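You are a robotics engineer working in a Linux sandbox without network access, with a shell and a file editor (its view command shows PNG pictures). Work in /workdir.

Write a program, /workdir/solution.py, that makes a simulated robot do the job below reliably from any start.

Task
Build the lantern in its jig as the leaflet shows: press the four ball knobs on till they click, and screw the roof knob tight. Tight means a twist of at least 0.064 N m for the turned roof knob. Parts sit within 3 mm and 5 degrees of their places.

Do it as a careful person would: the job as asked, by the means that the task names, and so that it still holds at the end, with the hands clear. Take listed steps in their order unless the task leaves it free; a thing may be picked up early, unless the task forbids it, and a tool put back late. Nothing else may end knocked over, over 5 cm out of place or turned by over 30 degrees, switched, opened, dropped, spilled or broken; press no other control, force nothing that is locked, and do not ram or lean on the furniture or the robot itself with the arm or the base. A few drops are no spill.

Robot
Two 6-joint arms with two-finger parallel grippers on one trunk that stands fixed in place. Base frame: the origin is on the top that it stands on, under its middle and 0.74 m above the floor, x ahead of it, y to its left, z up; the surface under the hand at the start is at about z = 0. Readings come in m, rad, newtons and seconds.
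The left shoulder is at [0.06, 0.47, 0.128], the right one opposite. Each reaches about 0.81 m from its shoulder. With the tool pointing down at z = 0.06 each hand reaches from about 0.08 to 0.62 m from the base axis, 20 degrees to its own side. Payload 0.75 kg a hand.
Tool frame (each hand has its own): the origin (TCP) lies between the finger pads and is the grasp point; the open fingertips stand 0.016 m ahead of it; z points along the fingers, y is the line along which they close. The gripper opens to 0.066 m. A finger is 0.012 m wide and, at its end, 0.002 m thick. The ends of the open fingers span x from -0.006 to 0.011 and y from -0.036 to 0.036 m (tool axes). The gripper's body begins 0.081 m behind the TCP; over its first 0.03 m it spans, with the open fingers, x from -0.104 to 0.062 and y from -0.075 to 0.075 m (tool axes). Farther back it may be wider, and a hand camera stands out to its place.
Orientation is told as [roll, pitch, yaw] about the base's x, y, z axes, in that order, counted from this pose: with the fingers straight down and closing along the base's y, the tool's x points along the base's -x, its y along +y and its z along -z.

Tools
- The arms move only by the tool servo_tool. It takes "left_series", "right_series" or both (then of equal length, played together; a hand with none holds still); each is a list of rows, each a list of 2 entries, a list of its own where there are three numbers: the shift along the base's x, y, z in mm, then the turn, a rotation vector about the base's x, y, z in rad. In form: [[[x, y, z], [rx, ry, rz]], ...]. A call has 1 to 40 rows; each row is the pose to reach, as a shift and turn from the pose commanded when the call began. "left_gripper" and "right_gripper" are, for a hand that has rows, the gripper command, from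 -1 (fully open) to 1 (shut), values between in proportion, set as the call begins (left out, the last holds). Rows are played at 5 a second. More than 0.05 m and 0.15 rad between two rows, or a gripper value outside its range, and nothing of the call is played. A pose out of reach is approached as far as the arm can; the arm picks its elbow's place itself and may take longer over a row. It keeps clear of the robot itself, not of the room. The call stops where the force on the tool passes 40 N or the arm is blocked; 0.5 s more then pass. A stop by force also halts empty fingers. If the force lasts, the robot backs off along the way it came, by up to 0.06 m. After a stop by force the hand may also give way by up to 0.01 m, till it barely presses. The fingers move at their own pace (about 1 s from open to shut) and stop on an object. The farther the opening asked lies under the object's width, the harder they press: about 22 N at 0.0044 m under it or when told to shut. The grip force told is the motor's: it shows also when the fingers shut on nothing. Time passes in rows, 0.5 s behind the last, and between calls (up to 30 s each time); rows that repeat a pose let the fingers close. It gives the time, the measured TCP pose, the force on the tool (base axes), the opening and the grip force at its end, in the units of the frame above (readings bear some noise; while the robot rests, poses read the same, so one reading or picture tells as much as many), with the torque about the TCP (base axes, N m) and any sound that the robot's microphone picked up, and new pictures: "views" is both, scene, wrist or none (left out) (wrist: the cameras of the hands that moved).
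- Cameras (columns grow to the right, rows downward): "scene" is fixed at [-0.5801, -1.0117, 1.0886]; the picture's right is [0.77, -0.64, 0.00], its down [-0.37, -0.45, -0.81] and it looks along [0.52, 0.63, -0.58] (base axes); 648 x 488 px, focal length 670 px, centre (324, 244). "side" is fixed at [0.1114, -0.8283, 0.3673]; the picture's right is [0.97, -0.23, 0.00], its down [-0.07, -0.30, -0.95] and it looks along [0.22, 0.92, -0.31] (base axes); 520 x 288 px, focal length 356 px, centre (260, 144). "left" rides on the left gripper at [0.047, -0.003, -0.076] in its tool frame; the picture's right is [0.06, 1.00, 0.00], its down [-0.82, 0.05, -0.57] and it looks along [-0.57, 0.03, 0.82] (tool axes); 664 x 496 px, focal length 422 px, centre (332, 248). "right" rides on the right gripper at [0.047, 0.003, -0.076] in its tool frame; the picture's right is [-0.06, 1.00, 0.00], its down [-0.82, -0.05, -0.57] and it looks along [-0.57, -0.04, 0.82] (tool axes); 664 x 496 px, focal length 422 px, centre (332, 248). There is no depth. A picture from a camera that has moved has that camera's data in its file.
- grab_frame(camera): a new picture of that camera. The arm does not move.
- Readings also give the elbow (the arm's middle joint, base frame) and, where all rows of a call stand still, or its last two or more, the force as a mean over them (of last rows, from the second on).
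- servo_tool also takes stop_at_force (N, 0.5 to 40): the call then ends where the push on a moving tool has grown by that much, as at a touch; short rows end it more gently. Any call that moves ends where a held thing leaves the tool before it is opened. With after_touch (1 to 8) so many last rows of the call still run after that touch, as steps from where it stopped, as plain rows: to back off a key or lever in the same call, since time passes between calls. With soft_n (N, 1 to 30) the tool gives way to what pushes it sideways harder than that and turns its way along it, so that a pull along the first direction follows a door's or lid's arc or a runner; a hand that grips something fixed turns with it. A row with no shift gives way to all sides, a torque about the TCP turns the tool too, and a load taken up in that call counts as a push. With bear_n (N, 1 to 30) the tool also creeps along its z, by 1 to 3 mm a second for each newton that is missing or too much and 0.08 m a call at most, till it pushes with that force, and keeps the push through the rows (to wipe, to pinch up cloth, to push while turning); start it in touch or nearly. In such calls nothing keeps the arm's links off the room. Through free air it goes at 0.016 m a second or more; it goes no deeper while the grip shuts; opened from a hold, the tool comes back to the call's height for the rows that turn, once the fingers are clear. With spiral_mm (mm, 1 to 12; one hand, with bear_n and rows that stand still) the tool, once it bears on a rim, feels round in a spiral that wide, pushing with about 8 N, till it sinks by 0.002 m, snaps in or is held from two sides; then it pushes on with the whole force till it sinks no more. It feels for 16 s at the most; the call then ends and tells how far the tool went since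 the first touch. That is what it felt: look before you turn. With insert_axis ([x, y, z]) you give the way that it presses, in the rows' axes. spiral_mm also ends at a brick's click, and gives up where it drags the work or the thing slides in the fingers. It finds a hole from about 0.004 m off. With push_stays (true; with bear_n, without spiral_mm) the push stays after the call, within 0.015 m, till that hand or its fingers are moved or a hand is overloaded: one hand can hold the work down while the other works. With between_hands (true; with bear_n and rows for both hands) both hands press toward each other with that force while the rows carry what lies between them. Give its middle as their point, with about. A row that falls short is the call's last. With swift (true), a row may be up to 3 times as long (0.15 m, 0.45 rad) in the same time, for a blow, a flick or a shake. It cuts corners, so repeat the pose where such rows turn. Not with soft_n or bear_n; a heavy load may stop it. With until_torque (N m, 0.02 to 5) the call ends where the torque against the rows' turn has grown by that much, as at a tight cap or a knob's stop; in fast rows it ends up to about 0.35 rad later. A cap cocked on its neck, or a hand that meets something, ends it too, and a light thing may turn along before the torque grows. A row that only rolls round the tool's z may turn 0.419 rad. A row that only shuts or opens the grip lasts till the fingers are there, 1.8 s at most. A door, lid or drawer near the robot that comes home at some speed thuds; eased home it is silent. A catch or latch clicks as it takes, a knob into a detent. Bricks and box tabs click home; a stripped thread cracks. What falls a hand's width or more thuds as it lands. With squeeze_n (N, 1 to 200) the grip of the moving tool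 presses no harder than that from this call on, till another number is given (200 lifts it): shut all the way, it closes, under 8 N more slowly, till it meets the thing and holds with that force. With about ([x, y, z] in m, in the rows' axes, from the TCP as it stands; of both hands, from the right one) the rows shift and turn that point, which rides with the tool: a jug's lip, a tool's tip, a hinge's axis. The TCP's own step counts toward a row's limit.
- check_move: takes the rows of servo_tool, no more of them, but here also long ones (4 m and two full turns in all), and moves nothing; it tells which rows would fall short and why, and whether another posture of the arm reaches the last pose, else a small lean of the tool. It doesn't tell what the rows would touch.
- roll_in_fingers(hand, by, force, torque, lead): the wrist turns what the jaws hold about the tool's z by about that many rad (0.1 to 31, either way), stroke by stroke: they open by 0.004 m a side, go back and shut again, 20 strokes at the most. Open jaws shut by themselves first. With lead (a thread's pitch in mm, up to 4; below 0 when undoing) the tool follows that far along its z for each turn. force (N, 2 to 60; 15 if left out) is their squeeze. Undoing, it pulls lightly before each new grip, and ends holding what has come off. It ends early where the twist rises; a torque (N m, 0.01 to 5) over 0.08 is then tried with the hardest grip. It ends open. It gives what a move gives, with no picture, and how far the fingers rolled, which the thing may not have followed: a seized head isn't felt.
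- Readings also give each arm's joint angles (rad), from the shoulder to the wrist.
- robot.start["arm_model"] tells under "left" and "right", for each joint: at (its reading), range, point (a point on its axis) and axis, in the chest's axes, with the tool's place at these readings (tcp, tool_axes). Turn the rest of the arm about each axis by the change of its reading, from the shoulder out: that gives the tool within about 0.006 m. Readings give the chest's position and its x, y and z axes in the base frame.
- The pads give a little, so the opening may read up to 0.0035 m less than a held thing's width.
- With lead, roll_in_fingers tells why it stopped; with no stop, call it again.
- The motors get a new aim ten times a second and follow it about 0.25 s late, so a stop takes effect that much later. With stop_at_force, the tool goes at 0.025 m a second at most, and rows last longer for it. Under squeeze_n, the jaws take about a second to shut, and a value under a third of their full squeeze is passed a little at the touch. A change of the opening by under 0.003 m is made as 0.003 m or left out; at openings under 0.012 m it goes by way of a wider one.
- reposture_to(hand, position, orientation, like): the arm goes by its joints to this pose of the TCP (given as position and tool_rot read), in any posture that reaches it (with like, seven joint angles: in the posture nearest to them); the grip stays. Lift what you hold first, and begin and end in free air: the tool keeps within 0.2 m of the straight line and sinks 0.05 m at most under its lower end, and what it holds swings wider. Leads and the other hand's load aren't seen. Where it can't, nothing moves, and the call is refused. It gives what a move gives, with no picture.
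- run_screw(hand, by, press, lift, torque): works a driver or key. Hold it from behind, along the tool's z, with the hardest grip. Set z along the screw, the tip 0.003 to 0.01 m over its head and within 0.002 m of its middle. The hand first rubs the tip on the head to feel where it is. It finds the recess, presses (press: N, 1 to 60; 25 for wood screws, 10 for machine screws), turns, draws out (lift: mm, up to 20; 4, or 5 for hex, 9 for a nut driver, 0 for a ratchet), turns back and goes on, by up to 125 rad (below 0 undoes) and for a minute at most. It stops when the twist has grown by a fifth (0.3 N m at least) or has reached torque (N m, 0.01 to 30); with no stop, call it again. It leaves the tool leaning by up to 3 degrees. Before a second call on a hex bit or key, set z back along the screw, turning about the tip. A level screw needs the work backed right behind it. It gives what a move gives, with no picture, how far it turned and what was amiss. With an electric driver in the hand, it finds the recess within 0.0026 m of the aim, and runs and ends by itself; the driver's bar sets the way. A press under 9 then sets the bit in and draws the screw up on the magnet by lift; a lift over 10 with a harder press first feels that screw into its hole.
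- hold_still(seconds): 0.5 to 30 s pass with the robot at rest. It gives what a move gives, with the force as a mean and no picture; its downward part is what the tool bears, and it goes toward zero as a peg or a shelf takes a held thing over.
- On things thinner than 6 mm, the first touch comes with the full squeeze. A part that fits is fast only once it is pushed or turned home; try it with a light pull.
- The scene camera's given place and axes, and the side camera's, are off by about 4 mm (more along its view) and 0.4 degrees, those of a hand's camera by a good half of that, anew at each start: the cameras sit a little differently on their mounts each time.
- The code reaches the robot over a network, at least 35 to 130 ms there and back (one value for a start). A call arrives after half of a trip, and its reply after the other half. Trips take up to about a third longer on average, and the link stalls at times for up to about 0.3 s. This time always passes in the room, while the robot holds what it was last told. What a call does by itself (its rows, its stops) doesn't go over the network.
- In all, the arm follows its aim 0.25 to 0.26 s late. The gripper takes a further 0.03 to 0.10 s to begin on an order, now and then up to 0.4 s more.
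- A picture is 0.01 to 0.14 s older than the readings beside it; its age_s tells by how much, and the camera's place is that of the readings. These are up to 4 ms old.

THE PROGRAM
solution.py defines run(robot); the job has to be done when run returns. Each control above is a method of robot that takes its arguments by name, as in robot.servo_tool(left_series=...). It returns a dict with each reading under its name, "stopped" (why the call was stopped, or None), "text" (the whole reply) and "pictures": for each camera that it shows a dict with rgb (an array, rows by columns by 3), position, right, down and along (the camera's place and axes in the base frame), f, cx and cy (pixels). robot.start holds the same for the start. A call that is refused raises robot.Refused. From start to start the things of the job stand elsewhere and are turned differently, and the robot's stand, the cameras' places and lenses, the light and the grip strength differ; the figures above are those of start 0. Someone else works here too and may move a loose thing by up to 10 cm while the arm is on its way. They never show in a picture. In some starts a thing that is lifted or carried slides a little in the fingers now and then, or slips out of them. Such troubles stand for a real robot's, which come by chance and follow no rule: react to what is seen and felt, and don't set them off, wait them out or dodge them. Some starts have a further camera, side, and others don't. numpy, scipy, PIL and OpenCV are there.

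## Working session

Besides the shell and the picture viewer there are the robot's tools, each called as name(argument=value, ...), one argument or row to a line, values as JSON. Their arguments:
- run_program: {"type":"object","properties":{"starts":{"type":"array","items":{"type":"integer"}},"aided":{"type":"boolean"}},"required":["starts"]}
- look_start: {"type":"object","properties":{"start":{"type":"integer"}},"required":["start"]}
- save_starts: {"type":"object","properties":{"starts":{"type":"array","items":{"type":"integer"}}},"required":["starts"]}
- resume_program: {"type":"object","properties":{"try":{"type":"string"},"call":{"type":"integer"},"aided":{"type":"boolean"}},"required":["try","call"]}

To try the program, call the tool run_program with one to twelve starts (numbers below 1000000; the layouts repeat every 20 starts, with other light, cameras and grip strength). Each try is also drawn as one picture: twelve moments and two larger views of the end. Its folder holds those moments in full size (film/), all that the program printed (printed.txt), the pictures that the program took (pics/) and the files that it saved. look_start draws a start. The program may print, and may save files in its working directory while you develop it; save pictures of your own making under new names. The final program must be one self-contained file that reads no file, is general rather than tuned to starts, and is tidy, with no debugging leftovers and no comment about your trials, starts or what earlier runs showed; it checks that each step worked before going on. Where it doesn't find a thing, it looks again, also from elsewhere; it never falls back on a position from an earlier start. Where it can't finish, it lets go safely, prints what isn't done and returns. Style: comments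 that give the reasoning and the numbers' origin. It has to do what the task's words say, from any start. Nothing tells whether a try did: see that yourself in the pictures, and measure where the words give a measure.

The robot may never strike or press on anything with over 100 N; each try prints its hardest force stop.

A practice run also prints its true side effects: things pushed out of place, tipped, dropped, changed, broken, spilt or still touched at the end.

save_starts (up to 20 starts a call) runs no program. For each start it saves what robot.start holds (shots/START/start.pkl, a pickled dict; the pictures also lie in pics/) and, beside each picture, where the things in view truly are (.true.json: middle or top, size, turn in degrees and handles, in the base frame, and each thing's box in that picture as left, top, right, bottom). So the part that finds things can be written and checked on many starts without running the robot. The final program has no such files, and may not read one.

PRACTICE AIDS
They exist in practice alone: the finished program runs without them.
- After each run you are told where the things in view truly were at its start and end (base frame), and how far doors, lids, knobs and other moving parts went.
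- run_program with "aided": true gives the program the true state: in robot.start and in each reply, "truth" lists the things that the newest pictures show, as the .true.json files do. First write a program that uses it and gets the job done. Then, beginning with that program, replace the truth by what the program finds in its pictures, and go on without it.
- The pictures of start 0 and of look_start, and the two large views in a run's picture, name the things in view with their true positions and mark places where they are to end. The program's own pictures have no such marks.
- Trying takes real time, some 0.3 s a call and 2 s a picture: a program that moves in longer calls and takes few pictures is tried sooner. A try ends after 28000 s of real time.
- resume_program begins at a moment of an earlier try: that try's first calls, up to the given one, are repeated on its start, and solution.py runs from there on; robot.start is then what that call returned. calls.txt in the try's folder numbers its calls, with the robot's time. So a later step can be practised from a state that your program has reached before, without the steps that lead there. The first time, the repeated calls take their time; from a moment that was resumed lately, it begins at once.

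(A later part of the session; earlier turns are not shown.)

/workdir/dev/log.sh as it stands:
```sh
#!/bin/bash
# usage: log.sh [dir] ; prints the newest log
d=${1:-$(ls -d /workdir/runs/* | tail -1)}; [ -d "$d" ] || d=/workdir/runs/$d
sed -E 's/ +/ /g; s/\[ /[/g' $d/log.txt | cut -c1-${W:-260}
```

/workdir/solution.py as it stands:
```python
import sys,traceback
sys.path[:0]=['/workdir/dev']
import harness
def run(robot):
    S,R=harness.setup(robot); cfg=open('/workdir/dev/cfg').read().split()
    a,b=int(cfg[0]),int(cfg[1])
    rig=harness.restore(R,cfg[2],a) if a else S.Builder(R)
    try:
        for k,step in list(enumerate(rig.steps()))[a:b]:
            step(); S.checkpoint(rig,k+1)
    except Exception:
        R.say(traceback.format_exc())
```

```bash
cd /workdir; dev/log.sh | head -120
```

```text
1/2 CHECKPOINT 1 cpu 2
5/17 sight roof [500.6 -202.3] 0.90
5/17 sight ball knob [369.3 -327.9] 0.87
5/17 sight ball knob [413.5 -303.3] 0.84
5/17 sight ball knob [279.6 -363.6] 0.78
5/17 sight ball knob [507.2 -110.8] 0.65
8/28 sight roof knob [500.3 219.4] 0.88
19/58 sight candle [489.0 70.7] 0.86
19/58 CHECKPOINT 2 cpu 8
19/58 FETCH candle left lean 15 cost 0.5 [0.0 0.0 48.0]
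21/64 locate candle 65 0.78 [-0.1 0.1 0.0 0.0 0.0 0.0]
23/68 step [0.5 -0.6 -2.6 0.1 0.0 -0.2] [0.0 4.3 0.0 0.0 0.0 0.0] [-0.3 3.6 3.2 0.7 -7.6 -0.6]
24/69 step [1.1 -1.1 -3.0 -0.1 -0.2 -0.2] [0.0 6.0 0.0 0.0 -9.1 0.0] [-0.0 5.7 -5.7 -0.7 1.8 0.3]
24/69 settle 2 [0.4 -0.7 -1.4 0.1 0.0 -0.2]
26/72 locate candle 70 0.70 [-0.1 0.2 0.0 0.0 0.0 0.0]
27/73 step [-0.1 0.6 1.0 0.1 -0.1 -0.2] [0.0 -3.4 2.8 0.0 0.0 0.0] [-0.2 -3.4 3.0 0.4 -3.1 -0.3]
28/75 step [0.3 0.2 1.1 -0.0 -0.2 -0.2] [0.0 -2.0 0.0 0.0 0.0 0.0] [0.1 -1.7 -0.2 -0.7 4.9 0.4]
28/75 settle 2 [-0.4 0.8 0.8 0.1 -0.0 -0.2]
29/77 gripped 46.9 22.1N [0.4 -0.8 -0.8 -0.1 0.0 0.2]
36/96 measure [(58, 0.67), (68, 0.81)] [(543, 0.84), (187, 0.8)] moved [0.9 -1.0 0.5 0.0 -0.3 -0.1] hand [-0.2 0.0 0.2 -0.2 0.2 0.1] sd [0.1 0.1 0.1] w 46.9
37/98 step [-1.4 2.9 0.0 0.2 0.3 -0.1] [0.0 -7.1 11.8 0.0 0.0 0.0] [-0.7 -7.4 1.5 0.8 5.2 -1.9]
37/98 settle 1 [-0.6 1.0 3.4 -0.0 0.2 -0.1]
39/102 step [0.7 -1.3 -2.8 -0.1 0.0 0.1] [0.0 9.7 -7.3 0.0 0.0 0.0] [-0.4 2.9 1.3 0.5 -2.0 -2.4]
39/102 settle 1 [-0.3 0.1 -1.9 -0.1 0.0 0.2]
40/102 measure [(60, 0.78), (68, 0.79)] [(503, 0.84), (210, 0.84)] moved [-0.1 0.0 -0.1 0.1 0.0 0.0] hand [-0.2 0.0 0.2 -0.2 0.3 0.1] sd [0.1 0.1 0.1] w 46.9
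41/104 step [-0.2 0.0 -1.9 -0.1 -0.0 0.1] [0.0 3.6 0.0 0.0 -1.0 0.0] [0.4 0.4 0.1 -0.4 2.3 2.2]
42/105 step [-0.4 0.5 -0.4 -0.1 -0.0 0.0] [0.0 0.0 1.7 0.0 0.0 0.0] [-0.3 -0.4 2.0 1.4 -2.5 -0.9]
42/105 settle 2 [0.1 0.1 -0.2 -0.2 -0.2 0.1]
43/107 peck 3 [0.6 -0.1 -1.4] [0.1 9.2 -0.9 1.9 -1.5 1.7]
44/108 peck 5.5 [-0.0 0.1 -3.3] [0.1 12.4 -0.2 0.2 -1.8 0.9]
45/110 lowered [0.2 -0.7 -1.5 -0.5 -0.2 -0.0]
49/115 PLACED candle 0.85 [-0.1 -0.4 -1.9 0.2 -0.1 -0.0]
49/115 CHECKPOINT 3 cpu 11
49/115 FETCH post left lean 30 cost 0.7 [0.0 0.0 106.0]
52/121 locate post 92 0.13 [0.0 0.0 -0.0 -0.0 -0.0 -0.0]
82/206 Traceback (most recent call last):
 File "solution.py", line 10, in run
 step(); S.checkpoint(rig,k+1)
 ~~~~^^
 File "/workdir/src/j_task.py", line 226, in <lambda>
 out.append(lambda post=post, corner=corner: self.set_in(post, lambda: jig.T @ offset(*corner * PITCH, BASE_TOP), 14, [jig], [(0, 0, -14)], spread((0.4, 0.4, 1.2), 0.8)))
 ~~~~~~~~~~~^^^^^^^^^^^^^^^^^^^^^^^^^^^^^^^^^^^^^^^^^^^^^^^^^^^^^^^^^^^^^^^^^^^^^^^^^^^^^^^^^^^^^^^^^^^^^^^^^^^^^^^^^^^^^^^^^
 File "/workdir/src/j_task.py", line 204, in set_in
 arm, turned = self.fetch(part, seat(), lift, depth + over)
 ~~~~~~~~~~^^^^^^^^^^^^^^^^^^^^^^^^^^^^^^^^^^
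 File "/workdir/src/j_task.py", line 71, in fetch
 raise Trouble(f"the {part.name} is nowhere to be seen")
sol.Trouble: the post is nowhere to be seen
```

```bash
cd /workdir && ls && wc -l src/*.py dev/* && cat solution.py && cat src/a_geom.py src/b_shapes.py
```

```text
dev
pics
runs
shots
solution.py
src
start0
v
     103 src/a_geom.py
     274 src/b_shapes.py
     297 src/c_vision.py
      71 src/d_chain.py
     164 src/e_arm.py
     103 src/f_world.py
     134 src/g_find.py
     190 src/h_plan.py
     125 src/i_rig.py
     227 src/j_task.py
      40 dev/G.pkl
       6 dev/T0.pkl
  169171 dev/VV.pkl
       0 dev/__pycache__
      16 dev/an1.py
       7 dev/an2.py
      14 dev/an3.py
     147 dev/ba0.py
      41 dev/ba1.py
      10 dev/ba2.py
       1 dev/cfg
      30 dev/fing.py
      21 dev/hand0.py
      51 dev/harness.py
      49 dev/kin0.py
      60 dev/lib.py
       4 dev/log.sh
      20 dev/m1.py
      13 dev/mont.py
      19 dev/t1.py
      17 dev/t2.py
      16 dev/t3.py
      25 dev/t4.py
      15 dev/t5.py
      36 dev/xlib.py
  171517 totalwc: dev/__pycache__: Is a directory
```

View /workdir/runs/009_start0/o/0052_l_locate.jpg

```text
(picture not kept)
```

```bash
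cd /workdir && cat solution.py && cat src/a_geom.py src/b_shapes.py
```

```text
import sys,traceback
sys.path[:0]=['/workdir/dev']
import harness
def run(robot):
    S,R=harness.setup(robot); cfg=open('/workdir/dev/cfg').read().split()
    a,b=int(cfg[0]),int(cfg[1])
    rig=harness.restore(R,cfg[2],a) if a else S.Builder(R)
    try:
        for k,step in list(enumerate(rig.steps()))[a:b]:
            step(); S.checkpoint(rig,k+1)
    except Exception:
        R.say(traceback.format_exc())
import collections
import copy
import functools
import itertools

import cv2
import numpy as np
from scipy import ndimage
from scipy.spatial import ConvexHull
from scipy.spatial.transform import Rotation

MM = 1e-3
DEG = np.pi / 180
EX, EY, EZ = np.eye(3)
CORNERS = np.array([(1, 1), (-1, 1), (-1, -1), (1, -1)])


# ---------------------------------------------------------------- poses

def turn(vector):
    return cv2.Rodrigues(np.asarray(vector, float))[0]


def turn_vector(matrix):
    return Rotation.from_matrix(matrix).as_rotvec()


def spin(axis, angles):
    """Turns about the x, y or z axis (0, 1, 2), for one angle or an array of them."""
    i, j = (axis + 1) % 3, (axis + 2) % 3
    out = np.zeros(np.shape(angles) + (4, 4))
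    out[..., axis, axis] = out[..., 3, 3] = 1
    out[..., i, i] = out[..., j, j] = np.cos(angles)
    out[..., j, i] = np.sin(angles)
    out[..., i, j] = -out[..., j, i]
    return out


def pose(position=(0, 0, 0), rotation=None):
    out = np.eye(4)
    out[:3, 3] = position
    if rotation is not None:
        out[:3, :3] = rotation
    return out


def offset(x=0, y=0, z=0):
    """A pure shift, given in mm."""
    return pose(np.array([x, y, z]) * MM)


def inverse(T):
    return np.linalg.inv(T)


def apply(T, points):
    return np.asarray(points) @ T[:3, :3].T + T[:3, 3]


def shifted(T, shift):
    return pose(shift) @ T


def nudged(T, step):
    """T shifted by step[:3] and turned about its own origin by step[3:] (outer axes)."""
    return pose(T[:3, 3] + step[:3], turn(step[3:]) @ T[:3, :3])


def difference(A, B):
    """The step for which nudged(B, step) is A."""
    return np.r_[A[:3, 3] - B[:3, 3], turn_vector(A[:3, :3] @ B[:3, :3].T)]


def yaw_of(T):
    return np.arctan2(T[1, 0] - T[0, 1], T[0, 0] + T[1, 1])


def tilt_of(T):
    return np.arccos(np.clip(T[2, 2], -1, 1))


def wrap(angle, period=2 * np.pi):
    return (angle + period / 2) % period - period / 2


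def norm(v):
    return np.sqrt(dot(v, v))


def dot(a, b):
    return np.einsum("...i,...i", a, b)


def unit(v):
    return v / np.maximum(norm(v), 1e-12)[..., None]


def spread(shift, angle):
    """Six standard deviations from one or three in mm and one or three in degrees."""
    return np.r_[np.ones(3) * shift * MM, np.ones(3) * angle * DEG]


note = snap = checkpoint = lambda *a, **k: None  #dev


# ---------------------------------------------------------------- shapes

def rectangle(hx, hy, z, at=(0, 0)):
    return np.c_[CORNERS * (hx, hy) + at, np.full(4, z)]


def circle(radius, z, at=(0, 0), count=12):
    angles = (np.arange(count) + 0.5) * 2 * np.pi / count
    return np.c_[at[0] + radius * np.cos(angles), at[1] + radius * np.sin(angles), np.full(count, z)]


def edge_points(points, along, one, other, dark):
    """Rows of: a point on an edge, the edge's direction, a vector across each of the two faces
    that meet there, and whether those faces are darker than what lies beyond the edge."""
    return np.stack(np.broadcast_arrays(points, unit(along), one, other, float(dark)), 1)


class Shape:
    """Edges to look for, convex solids that hide things, and boxes to steer clear of.
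    The methods that build it take mm."""

    def __init__(self, dark=False, spacing=5, hue=1.0):
        self.dark, self.spacing, self.hue = dark, spacing, hue
        self.edges = np.zeros((0, 5, 3))
        self.planes, self.starts = np.zeros((0, 4)), []
        self.corners, self.boxes = np.zeros((0, 3)), np.zeros((0, 2, 3))
        self.cylinders, self.spheres = [], []

    def line(self, a, b, one, other=None, dark=None):
        a, b, one = np.array([a, b, one], float) * MM
        count = max(2, round(norm(b - a) / MM / self.spacing))
        points = np.linspace(a, b, count + 2)[1:-1]
        self.edges = np.r_[self.edges, edge_points(
            points, b - a, one, one if other is None else other * MM, self.dark if dark is None else dark)]

    def ring(self, radius, z, at=(0, 0), dark=False):
        points = circle(radius, z, at, int(8 + radius)) * MM
        inward = np.r_[at, z] * MM - points
        self.edges = np.r_[self.edges, edge_points(points, np.cross(EZ, inward), inward, inward, dark)]

    def rim(self, corners, dark=True):
        """The outline of a hole."""
        for a, b in zip(corners, np.roll(corners, 1, 0)):
            self.line(a, b, 2 * corners.mean(0) - a - b, dark=dark)

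    def walls(self, low, high, bottom=True, top=True):
        """The edges of a block between two rectangles."""
        for i in range(4):
            self.line(low[i - 1], high[i - 1], low[i] - low[i - 1], low[i - 2] - low[i - 1])
            for here, there, wanted in (low, high, bottom), (high, low, top):
                if wanted:
                    self.line(here[i - 1], here[i], here[i - 2] - here[i - 1], there[i] - here[i])

    def solid(self, corners, grow=-0.25, box=True):
        """It is shrunk a little, so that it does not hide its own edges."""
        corners = np.asarray(corners) * MM
        planes = np.unique(ConvexHull(corners).equations.round(7) + 0.0, axis=0)
        self.starts.append(len(self.planes))
        self.planes = np.r_[self.planes, planes - [0, 0, 0, grow * MM]]
        self.corners = np.r_[self.corners, corners]
        self.centre = (self.corners.min(0) + self.corners.max(0)) / 2
        self.radius = norm(self.corners - self.centre).max()
        if box:
            self.box(corners / MM)

    def box(self, corners):
        low, high = corners.min(0) * MM, corners.max(0) * MM
        self.boxes = np.r_[self.boxes, [[(low + high) / 2, (high - low) / 2]]]

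    def block(self, hx, hy, z0, z1, at=(0, 0), bottom=True, edges=True, box=True):
        low, high = rectangle(hx, hy, z0, at), rectangle(hx, hy, z1, at)
        self.solid(np.r_[low, high], box=box)
        if edges:
            self.walls(low, high, bottom)

    def cylinder(self, radius, z0, z1):
        self.solid(np.r_[circle(radius, z0), circle(radius, z1)])
        self.cylinders.append(np.array([radius, z0, z1]) * MM)

    def sphere(self, radius, z, floor):
        slices = np.linspace(np.arcsin((floor - z) / radius), 1.3, 5)
        self.solid(np.vstack([circle(radius * np.cos(a), z + radius * np.sin(a)) for a in slices]))
        self.spheres.append(np.array([radius, z, floor]) * MM)

    def filling(self):
        """Spheres (x, y, z, radius) that stand for the thing while it is carried."""
        out = []
        for centre, half in self.boxes:
            radius = max(1.15 * half.min(), 4 * MM)
            reach = np.maximum(half - radius / 1.15, 0)
            spots = [np.linspace(-r, r, 1 + int(np.ceil(r / (9 * MM) - 0.05))) for r in reach]
            out += [np.r_[centre + spot, radius] for spot in itertools.product(*spots)]
        return np.array(out)

    def edges_from(self, eye):
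        """The fixed edges, and the outlines of round parts as they appear from there."""
        out = [self.edges]
        for radius, z0, z1 in self.cylinders:
            if norm(eye[:2]) > 2 * radius:
                heights = np.linspace(z0, z1, int(6 + (z1 - z0) / (6 * MM)))[1:-1, None] * EZ
                for side in -1, 1:
                    outward = turn(side * np.arccos(radius / norm(eye[:2])) * EZ) @ unit(eye * (1, 1, 0))
                    inward = -radius * outward
                    out.append(edge_points(heights - inward, EZ, inward, inward, False))
        for radius, z, floor in self.spheres:
            ray = eye - z * EZ
            near = radius / norm(ray)
            across = np.linalg.svd(ray[None])[2][1:]
            inward = -radius * (circle(np.sqrt(max(1 - near**2, 0)), 0, count=36)[:, :2] @ across
                                + near * unit(ray))
            rows = edge_points(z * EZ - inward, np.cross(ray, inward), inward, inward, False)
            out.append(rows[rows[:, 0, 2] > floor])
        return np.concatenate(out)

    def hides(self, eye, points):
        rays = points - eye
        reach = np.clip(rays @ (self.centre - eye) / dot(rays, rays), 0, 1)
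        hidden = norm(eye + reach[:, None] * rays - self.centre) < self.radius
        if hidden.any():
            slope = rays[hidden] @ self.planes[:, :3].T + 1e-12
            crossing = -(self.planes @ np.r_[eye, 1]) / slope
            enter = np.maximum.reduceat(np.where(slope < 0, crossing, 0), self.starts, axis=1)
            leave = np.minimum.reduceat(np.where(slope > 0, crossing, 1), self.starts, axis=1)
            hidden[hidden] = (enter < leave).any(1)
        return hidden


# The kit's dimensions, measured by fitting these models to pictures from the hand cameras.
# Bevels make most edges appear about 0.15 mm inside the round figure.
PITCH = 56              # from the lantern's axis to each post, along x and along y
BASE_TOP = 26
POST_LENGTH = 120
FRAME_THICKNESS = 10
RACK_PLACES = (-93, -31, 31, 93)


def jig_shape():
    shape = Shape()
    shape.block(89, 89, 0, 4, bottom=False)
    shape.block(74.85, 74.85, 4, 25.2, edges=False)
    shape.walls(rectangle(74.85, 74.85, 4), rectangle(74.85, 74.85, 25.85), bottom=False)
    shape.ring(25.2, 25.85, dark=True)
    for a, b in CORNERS:
        shape.rim(rectangle(6.45, 6.45, 25.15, (a * PITCH, b * PITCH)))
        shape.block(*(6.5, 30)[::b], 4, 12.8, (a * 82.4, 0)[::b], bottom=False)
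        shape.ring(3.25, 13.1, (a * 82.4, b * 18))
        shape.ring(3.25, 13.1, (a * 18, b * 82.4))
    return shape


def rack_shape(hx, hy, top):
    shape = Shape(spacing=6)
    shape.block(hx, hy, 0, top)
    for x in -62, 62:
        shape.ring(3.25, top + 0.3, (x, 0))
    return shape


def post_shape(tenon=6.0):
    """Origin at the shoulder over the tenon."""
    half, groove, core = 10.85, 2.67, 6.06
    shape = Shape(spacing=9)
    shape.box(np.array([(-half, -half, 0), (half, half, POST_LENGTH)]))
    shape.block(core, core, 0, POST_LENGTH, edges=False, box=False)
    up = POST_LENGTH * EZ
    for a, b in CORNERS:
        lip = (half - groove) / 2
        shape.block(lip, lip, 0, POST_LENGTH, (a * (half - lip), b * (half - lip)), edges=False, box=False)
        corner = np.array([a, b, 0]) * half
        shape.line(corner, corner + up, -2 * lip * a * EX, -2 * lip * b * EY)
        for out, side in (a * EX, b * EY), (b * EY, a * EX):
            mouth = half * out + groove * side
            shape.line(mouth, mouth + up, -2 * groove * side, dark=True)
            shape.line(mouth + up, mouth + up - (half - core) * out, -2 * groove * side, dark=True)
            for end, back in (0 * up, up), (up, -up):
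                for start in mouth, corner:
                    shape.line(start + end, (mouth + corner) / 2 + end, -2 * lip * out, back)
    shape.cylinder(4, POST_LENGTH, POST_LENGTH + 19)
    shape.ring(3.9, POST_LENGTH + 19.2)
    shape.spacing = 3
    shape.block(tenon, tenon, -13.5, 0, edges=False)
    shape.walls(rectangle(tenon, tenon, -13.7), rectangle(tenon, tenon, 0), top=False)
    return shape


def panel_shape():
    """Origin in the middle of the lower edge; the panel lies in its xz plane."""
    shape = Shape(dark=True)
    low, high = rectangle(49.15, 1.9, 0), rectangle(49.15, 1.9, 118)
    shape.solid(np.r_[low, high])
    shape.walls(low, high)
    return shape


def frame_shape():
    shape = Shape()
    shape.walls(rectangle(74.8, 74.8, 0.1), rectangle(74.8, 74.8, 9.9))
    shape.rim(rectangle(40.1, 40.1, 9.9), dark=False)
    for a, b in CORNERS:
        shape.block(*(17.3, 74.8)[::b], 0, 10, (a * 57.5, 0)[::b], edges=False)
        shape.ring(4.65, 9.9, (a * PITCH, b * PITCH), dark=True)
    return shape


def ball_shape(r=10.93, z=9.4, hue=2.5):
    shape = Shape(hue=hue)
    shape.sphere(r, z, 0)
    return shape


def candle_shape():
    shape = Shape(hue=1.5)
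    shape.cylinder(24, 0, 65)
    shape.ring(24, 0.5)
    shape.ring(23.7, 65)
    return shape


def roof_shape(half=45.8, lip=8.3, eaves=11.5, neck=15.85, ridge=40.6, top=60.0, stud=2.8, plug=39.0):
    shape = Shape(spacing=4)
    shape.block(plug, plug, 0, lip, edges=False, box=False)
    under, low, high = rectangle(half, half, lip), rectangle(half, half, eaves), rectangle(neck, neck, ridge)
    shape.solid(np.r_[under, low, high], box=False)
    shape.walls(low, high, bottom=False, top=False)
    shape.walls(under, low, top=False)
    shape.rim(low, dark=False)
    shape.rim(high, dark=False)
    for share in np.arange(3) / 3:
        shape.box(np.r_[low + share * (high - low), low + (share + 1 / 3) * (high - low)])
    shape.block(neck, neck, ridge, top, bottom=False)
    shape.cylinder(stud, top, 69)
    return shape


def knob_shape(collar=14.0, high=11.8, r=12.42, z=30.95, hue=2.2):
    shape = Shape(hue=hue)
    shape.cylinder(collar, 0, high)
    shape.ring(collar, 0.3)
    shape.ring(collar, high)
    shape.solid(np.r_[circle(collar, high), circle(6, high + 5)], box=False)
    shape.solid(np.r_[circle(6, high), circle(6, z)], box=False)
    shape.sphere(r, z, z - 9)
    return shape


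def leaflet_shape(half=210.0, back=148.0, high=266.0):
    """A board that leans back on a prop; origin in the middle of its foot."""
    shape = Shape(spacing=12)
    face = np.array([(0, -half, 2), (0, half, 2), (back, half, high), (back, -half, high)])
    shape.rim(face, dark=False)
    shape.solid(np.r_[face, face * (1, 1, 0)], box=False)
    for share in np.arange(10) / 10:
        shape.box(np.array([(share * back, -half, 0), (back + 40, half, (share + 0.1) * high)]))
    return shape


# One finger in the tool frame, with its gripping face at y = 0: sections at the tip, the widest
# place and the root, as (x from, x to, y from, y to, z).
FINGER = np.array([(-1.8, 8.05, 0, 2.1, 16), (-23.7, 22, 6.1, 27.6, -45), (-17, 17, 6.1, 28, -70)])


def finger_shape(side):
    """With the three edges that stand against the background in the hand's own camera."""
    shape = Shape(dark=True, spacing=1.5)
    mirror = np.array([1, side, 1])
    shape.solid([np.array([s[i], s[j], s[4]]) * mirror for s in FINGER for i in (0, 1) for j in (2, 3)],
                grow=1.2)
    for a, b, inward in (((-1.8, 0, 16), (8.05, 0, 16), EY), ((-1.8, 0, 16), (-18.35, 4.58, -30), EY),
                         ((8.05, 2.1, 16), (13.4, 12.96, -10), -EX)):
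        shape.line(a * mirror, b * mirror, 3 * inward * mirror)
    return shape
```

```bash
cd /workdir && cat src/c_vision.py src/d_chain.py
```

```text
# ---------------------------------------------------------------- what is where

class Belief:
    """Everything that is only roughly known, as one Gaussian: the arms' errors, the cameras'
    mounts and the pose of every thing. Each picture updates all of it together, so whatever two
    cameras both see ties their arms to each other."""

    def __init__(self):
        self.x, self.P = np.zeros(0), np.zeros((0, 0))

    def add(self, sigma):
        slot = slice(len(self.x), len(self.x) + len(sigma))
        self.x, self.P = np.pad(self.x, (0, len(sigma))), np.pad(self.P, (0, len(sigma)))
        self.fade(slot, 0, sigma)
        return slot

    def fade(self, slot, keep, sigma):
        self.x[slot] *= keep
        self.P[slot] *= keep
        self.P[:, slot] *= keep
        self.P[slot, slot] += np.diag(np.square(sigma))


class Body:
    """A thing or a camera. It stands in the room or rides on an arm, and its error is a small
    shift and turn of the frame `pivot`."""

    def __init__(self, belief, name, shape, T, sigma, arm=None):
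        self.belief, self.name, self.shape = belief, name, shape
        self.slot = belief.add(sigma)
        self.put(T, sigma, arm)

    def put(self, T, sigma, arm=None, pivot=None):
        """Poses are in the tool frame if an arm is given."""
        self.arm = arm
        self.pivot = T if pivot is None else pivot
        self.rest = inverse(self.pivot) @ T
        self.belief.fade(self.slot, 0, sigma)

    def loosen(self, sigma):
        self.belief.fade(self.slot, 1, sigma)

    @property
    def local(self):
        error = self.belief.x[self.slot]
        return self.pivot @ pose(error[:3], turn(error[3:])) @ self.rest

    @property
    def T(self):
        return self.arm.T @ self.local if self.arm else self.local

    @property
    def middle(self):
        return apply(self.T, self.shape.centre)

    @property
    def doubt(self):
        sigma = np.sqrt(np.abs(self.belief.P.diagonal()[self.slot]))
        return max(sigma[:3].max(), sigma[3:].max() * self.shape.radius)

    def motion(self):
        """How each unknown moves the body: the shift of the room's origin, and the turn."""
        out = self.arm.motion() if self.arm else np.zeros((6, len(self.belief.x)))
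        frame = self.T @ inverse(self.rest)
        axes = frame[:3, :3]
        out[:, self.slot] = np.block([[axes, np.cross(frame[:3, 3], axes.T).T], [0 * axes, axes]])
        return out


def camera_pose(picture):
    u, _, v = np.linalg.svd(np.c_[picture["right"], picture["down"], picture["along"]])
    return pose(picture["position"], u @ v)


class View:
    """One picture. T is its camera's pose as last estimated."""

    def __init__(self, picture, camera):
        self.camera, self.T, self.rgb, self.f = camera, camera.T, picture["rgb"], picture["f"]
        self.centre = np.array([picture["cx"] - 0.5, picture["cy"]])
        self.smooth = cv2.GaussianBlur(self.rgb.astype(np.float32), (0, 0), 0.7)
        self.grain = np.median(norm(np.diff(self.smooth[::8], axis=1)))

    def project(self, points):
        local = (points - self.T[:3, 3]) @ self.T[:3, :3]
        return self.centre + self.f * local[..., :2] / np.maximum(local[..., 2:], 1e-4)

    def rays(self, pixels):
        flat = (np.asarray(pixels) - self.centre) / self.f
        return flat @ self.T[:3, :2].T + self.T[:3, 2]

    def inside(self, pixels, border=4):
        return ((pixels > border) & (pixels < np.array(self.rgb.shape[1::-1]) - 1 - border)).all(-1)

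    def slopes(self, points, pixels):
        """Pixels gained along the picture's two axes for each metre that a point moves."""
        right, down, along = self.T[:3, :3].T
        flat = (pixels - self.centre) / self.f
        scale = self.f / np.maximum((points - self.T[:3, 3]) @ along, 1e-4)
        return (np.array([right, down]) - flat[:, :, None] * along) * scale[:, None, None]

    def colours(self, pixels):
        grid = pixels.astype(np.float32)
        return cv2.remap(self.smooth, grid, None, cv2.INTER_CUBIC, borderMode=cv2.BORDER_REPLICATE)

    def tones(self):
        """Each pixel against the bench's wood: how much paler (log of blue over red), and how bright.
        Being relative, both are free of the camera's colour cast and exposure."""
        red, green, blue = np.moveaxis(cv2.GaussianBlur(self.smooth, (0, 0), 0.8) + 3, 2, 0)
        pale = np.log(blue / red)
        wood = (pale < -0.33) & (abs(green / red - 0.79) < 0.12) & (green > 40)
        if wood.sum() < 500:
            wood[:] = True
        wood &= green >= np.median(green[wood])
        return pale - np.median(pale[wood]), green / np.median(green[wood])

    def tones_at(self, pixels):
        columns, rows = np.moveaxis(np.clip(pixels.round(), 0, np.array(self.rgb.shape[1::-1]) - 1), -1, 0)
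        return [tone[rows.astype(int), columns.astype(int)] for tone in self.tones]

    def on_level(self, pixels, z):
        rays = self.rays(pixels)
        return self.T[:3, 3] + rays * (z - self.T[2, 3]) / np.minimum(rays[..., 2:], -1e-3)

    def crossings(self, pixels, normals, dark, reach, hue):
        """The strongest edges that cross each pixel's normal within reach: their distances along
        it, and strengths from 0 to 1. An edge that runs another way, or is dark on the wrong
        side, does not count."""
        steps = np.arange(-reach - 1, reach + 1.1, 0.5)
        line = pixels[:, None] + steps[:, None] * normals[:, None]
        along = (normals[:, ::-1] * (1.5, -1.5))[:, None]
        mix = np.eye(3, dtype=np.float32) * hue + (1 / hue - hue) / 3
        before, on, after = (self.colours(line + k * along) @ mix for k in (-1, 0, 1))
        mean = (before + on + after) / 3
        change = mean[:, 2:] - mean[:, :-2]
        size = norm(change) * (change.sum(-1) * dark[:, None] <= 0)
        a, b, c = size[:, :-2], size[:, 1:-1], size[:, 2:]
        clean = np.maximum(b - 0.4 * norm(after - before)[:, 2:-2] - self.grain, 0)
        strength = ((b > a) & (b >= c)) * clean**2 / (clean**2 + (3.5 + self.grain)**2)
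        places = steps[2:-2] + np.clip(0.25 * (a - c) / np.minimum(a - 2 * b + c, -1e-6), -0.5, 0.5)
        best = np.argsort(-strength, axis=1)[:, :min(5, 1 + reach // 3)]
        return np.take_along_axis(places, best, 1), np.take_along_axis(strength, best, 1)


class Outline:
    """The points on one body's edges that one picture should show."""

    def __init__(self, view, body, hidden):
        self.view, self.body = view, body
        view.T, T = view.camera.T, body.T
        edges = body.shape.edges_from(apply(inverse(T), view.T[:3, 3]))
        points = apply(T, edges[:, 0])
        pixels = view.project(points)
        along, one, other = np.einsum("nij,nkj->kni", view.slopes(points, pixels), edges[:, 1:4] @ T[:3, :3].T)
        normals = unit(along[:, ::-1] * (1, -1))
        one, other = dot(one, normals), dot(other, normals)
        # Where both faces lie on one side, the edge is part of the silhouette. An edge between two
        # visible faces shows only if both are a few pixels wide.
        outer = one * other >= 0
        wide = np.where(outer, np.maximum(abs(one), abs(other)) > 1.2, np.minimum(abs(one), abs(other)) > 2.5)
        keep = view.inside(pixels) & wide & (norm(along) * norm(points - view.T[:3, 3]) > 0.2 * view.f)
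        if keep.any():
            keep[keep] = ~hidden(view.T[:3, 3], points[keep], view.camera.arm, body)
        self.points, self.normals = edges[keep, 0], normals[keep]
        self.dark = (edges[:, 4, 0] * outer * np.sign(one + other))[keep]

    def __len__(self):
        return len(self.points)

    def predict(self):
        """Sets where the points should lie, and how far each goes along its normal when the body
        moves against the camera (`lever`), which the unknowns do by `motion`."""
        self.view.T = self.view.camera.T
        points = apply(self.body.T, self.points)
        self.pixels = self.view.project(points)
        slope = np.einsum("nij,ni->nj", self.view.slopes(points, self.pixels), self.normals)
        self.lever = np.c_[slope, np.cross(points, slope)]
        self.motion = self.body.motion() - self.view.camera.motion()

    def scan(self, reach):
        self.places, self.strengths = self.view.crossings(self.pixels, self.normals, self.dark, reach, self.body.shape.hue)

    def choose(self, expected=0.0):
        merit = self.strengths * np.exp(-0.125 * (self.places.T - expected).T**2)
        best = np.arange(len(self)), merit.argmax(1)
        self.found = self.pixels + self.places[best][:, None] * self.normals
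        self.trust = self.strengths[best] * (abs(self.places[best] - expected) < 3.5)

    @property
    def misses(self):
        return dot(self.found - self.pixels, self.normals)

    @property
    def hits(self):
        return np.sum(np.minimum(2 * self.trust, 1) * np.exp(-0.5 * (self.misses / 0.8)**2))


def agreement(outlines):
    """The share of the expected edge points at which the pictures do show an edge."""
    return sum(o.hits for o in outlines) / max(sum(map(len, outlines)), 1)


def best_shift(modes, places, strengths, random):
    """How far each edge point has moved, as the mixture of `modes` that puts most of them on
    edges. Parallel edges make many false optima, so it is refined from many random mixtures,
    while the tolerance narrows and the worse ones drop out."""
    some = slice(None, None, 1 + len(modes) // 350)
    M, places, strengths = (a[some].astype(np.float32) for a in (modes, places, strengths))
    size = np.percentile(norm(M), 80)
    mixes = 1.3 * random.standard_normal((int(np.clip(12 * size**2, 20, 1200)), M.shape[1]))
    mixes[0] = 0
    for tolerance in np.r_[np.geomspace(np.clip(size / 3, 1.5, 7), 0.8, 9), 0.8].astype(np.float32):
        moved = mixes.astype(np.float32) @ M.T
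        gaps = places.T[:, None] - moved
        merit = strengths.T[:, None] / (1 + (gaps / tolerance)**2 / 3)**3
        weight = merit.max(0)
        order = np.argsort(dot(mixes, mixes) - 3 * weight.sum(1))[:np.clip(len(mixes) * 2 // 3, 6, 120)]
        merit, gaps, weight = merit[:, order], gaps[:, order], weight[order] / tolerance**2
        aim = moved[order] + (merit**2 * gaps).sum(0) / ((merit**2).sum(0) + 1e-20)
        normal = (M.T * weight[:, None]) @ M + 0.5 * np.eye(M.shape[1])
        mixes = np.linalg.solve(normal, ((weight * aim) @ M)[..., None])[..., 0]
    return modes @ mixes[0]


class Fit:
    """One update of the belief from pictures that were taken together."""
    PIXEL_ERROR = 0.7       # about three times the scatter, because neighbouring points err alike

    def __init__(self, belief, hidden):
        self.belief, self.hidden = belief, hidden
        self.x, self.P = belief.x.copy(), belief.P.copy()
        self.outlines = []
        self.random = np.random.default_rng(0)

    def undo(self):
        self.belief.x, self.belief.P = self.x.copy(), self.P.copy()

    def trace(self, pairs):
        outlines = [o for o in (Outline(view, body, self.hidden) for view, body in pairs) if len(o) > 3]
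        for outline in outlines:
            outline.predict()
        return outlines

    def solve(self, outlines, tolerance, fresh=()):
        """One Gauss-Newton step of the Kalman update; points that miss by much count little."""
        belief = self.belief
        information, pull = np.zeros_like(self.P), np.zeros_like(self.x)
        for o in outlines:
            weight = o.trust / self.PIXEL_ERROR**2 / (1 if o in fresh else 1 + (o.misses / tolerance)**2)**2
            information += o.motion.T @ (o.lever.T * weight @ o.lever) @ o.motion
            pull += o.motion.T @ (o.lever.T @ (weight * o.misses))
        P = np.linalg.solve(np.eye(len(pull)) + self.P @ information, self.P)
        belief.x, belief.P = self.x + P @ (pull + information @ (belief.x - self.x)), (P + P.T) / 2
        for outline in outlines:
            outline.predict()

    def add(self, pairs, least):
        """Finds these bodies in these views, as far away as the belief allows. Keeps the result
        if its agreement is at least `least`. Returns the outlines either way."""
        before = self.belief.x, self.belief.P
        new = self.trace(pairs)
        if sum(map(len, new)) < 10:
            return []
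        # The ways in which the unknowns can move the points, each as large as it is likely.
        motion = np.vstack([o.motion for o in new])
        variances, axes = np.linalg.eigh(motion @ self.belief.P @ motion.T)
        roots = np.split(axes * np.sqrt(np.maximum(variances, 0)), len(new))
        modes = np.vstack([o.lever @ root for o, root in zip(new, roots)])
        modes = modes @ np.linalg.eigh(modes.T @ modes)[1][:, -8:]
        reach = int(np.clip(3 + 3 * np.percentile(norm(modes), 80), 4, 70))
        for outline in new:
            outline.scan(reach)
        shift = best_shift(modes, np.vstack([o.places for o in new]),
                           np.vstack([o.strengths for o in new]), self.random)
        for outline, expected in zip(new, np.split(shift, np.cumsum([len(o) for o in new]))):
            outline.choose(expected)
        self.solve(self.outlines + new, 1.0, fresh=new)
        if abs(shift).max() > 3:
            new = self.trace(pairs)
        for tolerance in (3.0, 1.5, 1.0) if reach > 8 else (1.2,):
            for outline in new:
                outline.scan(3)
                outline.choose()
            self.solve(self.outlines + new, tolerance)
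        if agreement(new) >= least:
            self.outlines += [o for o in new if agreement([o]) > 0.6 * least]
            self.solve(self.outlines, 0.8)
        else:
            self.belief.x, self.belief.P = before
            for outline in self.outlines:
                outline.predict()
        for view, _ in pairs:
            view.T = view.camera.T
        return new


# ---------------------------------------------------------------- arm kinematics

DOWN = np.diag([-1.0, 1, -1])                       # tool axes at roll = pitch = yaw = 0
FLANGE = pose(rotation=np.c_[-EZ, EY, EX])          # tool axes in those of the last link


class Chain:
    """Waist, shoulder, elbow and a roll-pitch-roll wrist; each link runs along its own x."""

    def __init__(self, model, chest):
        joints = [0, 1, 3, 4, 5, 6]                 # the third of the seven readings never moves
        points = np.array(model["point"])[joints] + chest
        tool = pose(np.add(model["tcp"], chest), np.transpose(model["tool_axes"]))
        self.shoulder = points[1]
        self.lengths = norm(np.diff([points[1], points[2], points[4], tool[:3, 3]], axis=0))
        q = self.joints(tool)
        signs = np.sign(dot(self.axes(q)[1], np.array(model["axis"])[joints]))
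        ends = np.array(model["range"])[joints].T - np.array(model["at"])[joints]
        self.low, self.high = np.sort(q + signs * ends, axis=0)
        # Keep off the stops, and off the singular postures: straight elbow, straight wrist.
        self.low = np.maximum(self.low + 8 * DEG, [-9, -9, 20 * DEG, -9, 16 * DEG, -9])
        self.high = self.high - 8 * DEG

    def links(self, q):
        """Frames at the shoulder, elbow, wrist and tool, for one posture or an array of them."""
        q = np.moveaxis(q, -1, 0)
        upper, fore, hand = (pose(EX * length) for length in self.lengths)
        shoulder = pose(self.shoulder) @ spin(2, q[0]) @ spin(1, q[1])
        elbow = shoulder @ upper @ spin(1, q[2])
        wrist = elbow @ fore @ spin(0, q[3]) @ spin(1, q[4])
        return shoulder, elbow, wrist, wrist @ hand @ spin(0, q[5]) @ FLANGE

    def tool(self, q):
        return self.links(q)[3]

    def joints(self, T):
        """The elbow-up posture for one tool pose or an array of them."""
        upper, fore, hand = self.lengths
        w = T[..., :3, 3] - hand * T[..., :3, 2] - self.shoulder
        waist = np.arctan2(w[..., 1], w[..., 0])
        elbow = np.arccos(np.clip((dot(w, w) - upper**2 - fore**2) / (2 * upper * fore), -1, 1))
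        shoulder = (-np.arctan2(w[..., 2], norm(w[..., :2]))
                    - np.arctan2(fore * np.sin(elbow), upper + fore * np.cos(elbow)))
        R = spin(1, -shoulder - elbow) @ spin(2, -waist) @ T @ FLANGE.T
        return np.stack([waist, shoulder, elbow, np.arctan2(R[..., 1, 0], -R[..., 2, 0]),
                         np.arccos(np.clip(R[..., 0, 0], -1, 1)),
                         np.arctan2(R[..., 0, 1], R[..., 0, 2])], -1)

    def allows(self, q):
        return ((q > self.low) & (q < self.high)).all(-1)

    def axes(self, q):
        """A point on each joint's axis, and its direction."""
        shoulder, elbow, wrist, _ = (T[:3].T for T in self.links(q))
        return (np.array([shoulder[3], shoulder[3], elbow[3], wrist[3], wrist[3], wrist[3]]),
                np.array([EZ, shoulder[1], elbow[1], elbow[0], wrist[1], wrist[0]]))

    def jacobian(self, q, point):
        """Shift of a point that rides on the hand, and the hand's turn, for each joint."""
        points, axes = self.axes(q)
        return np.c_[np.cross(axes, point - points), axes].T

    def weight(self, q):
        """Torque of the arm's own weight on each joint, with masses usual for an arm of this size."""
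        shoulder, elbow, wrist, tool = self.links(q)
        masses = [(2, 0.80, apply(shoulder, 0.21 * EX)), (3, 0.73, apply(elbow, 0.18 * EX)),
                  (5, 0.37, apply(wrist, 0.06 * EX)), (6, 0.60, apply(tool, [-0.024, 0, -0.09]))]
        return sum(-9.81 * mass * self.jacobian(q, at)[2] * (np.arange(6) < carriers)
                   for carriers, mass, at in masses)
```

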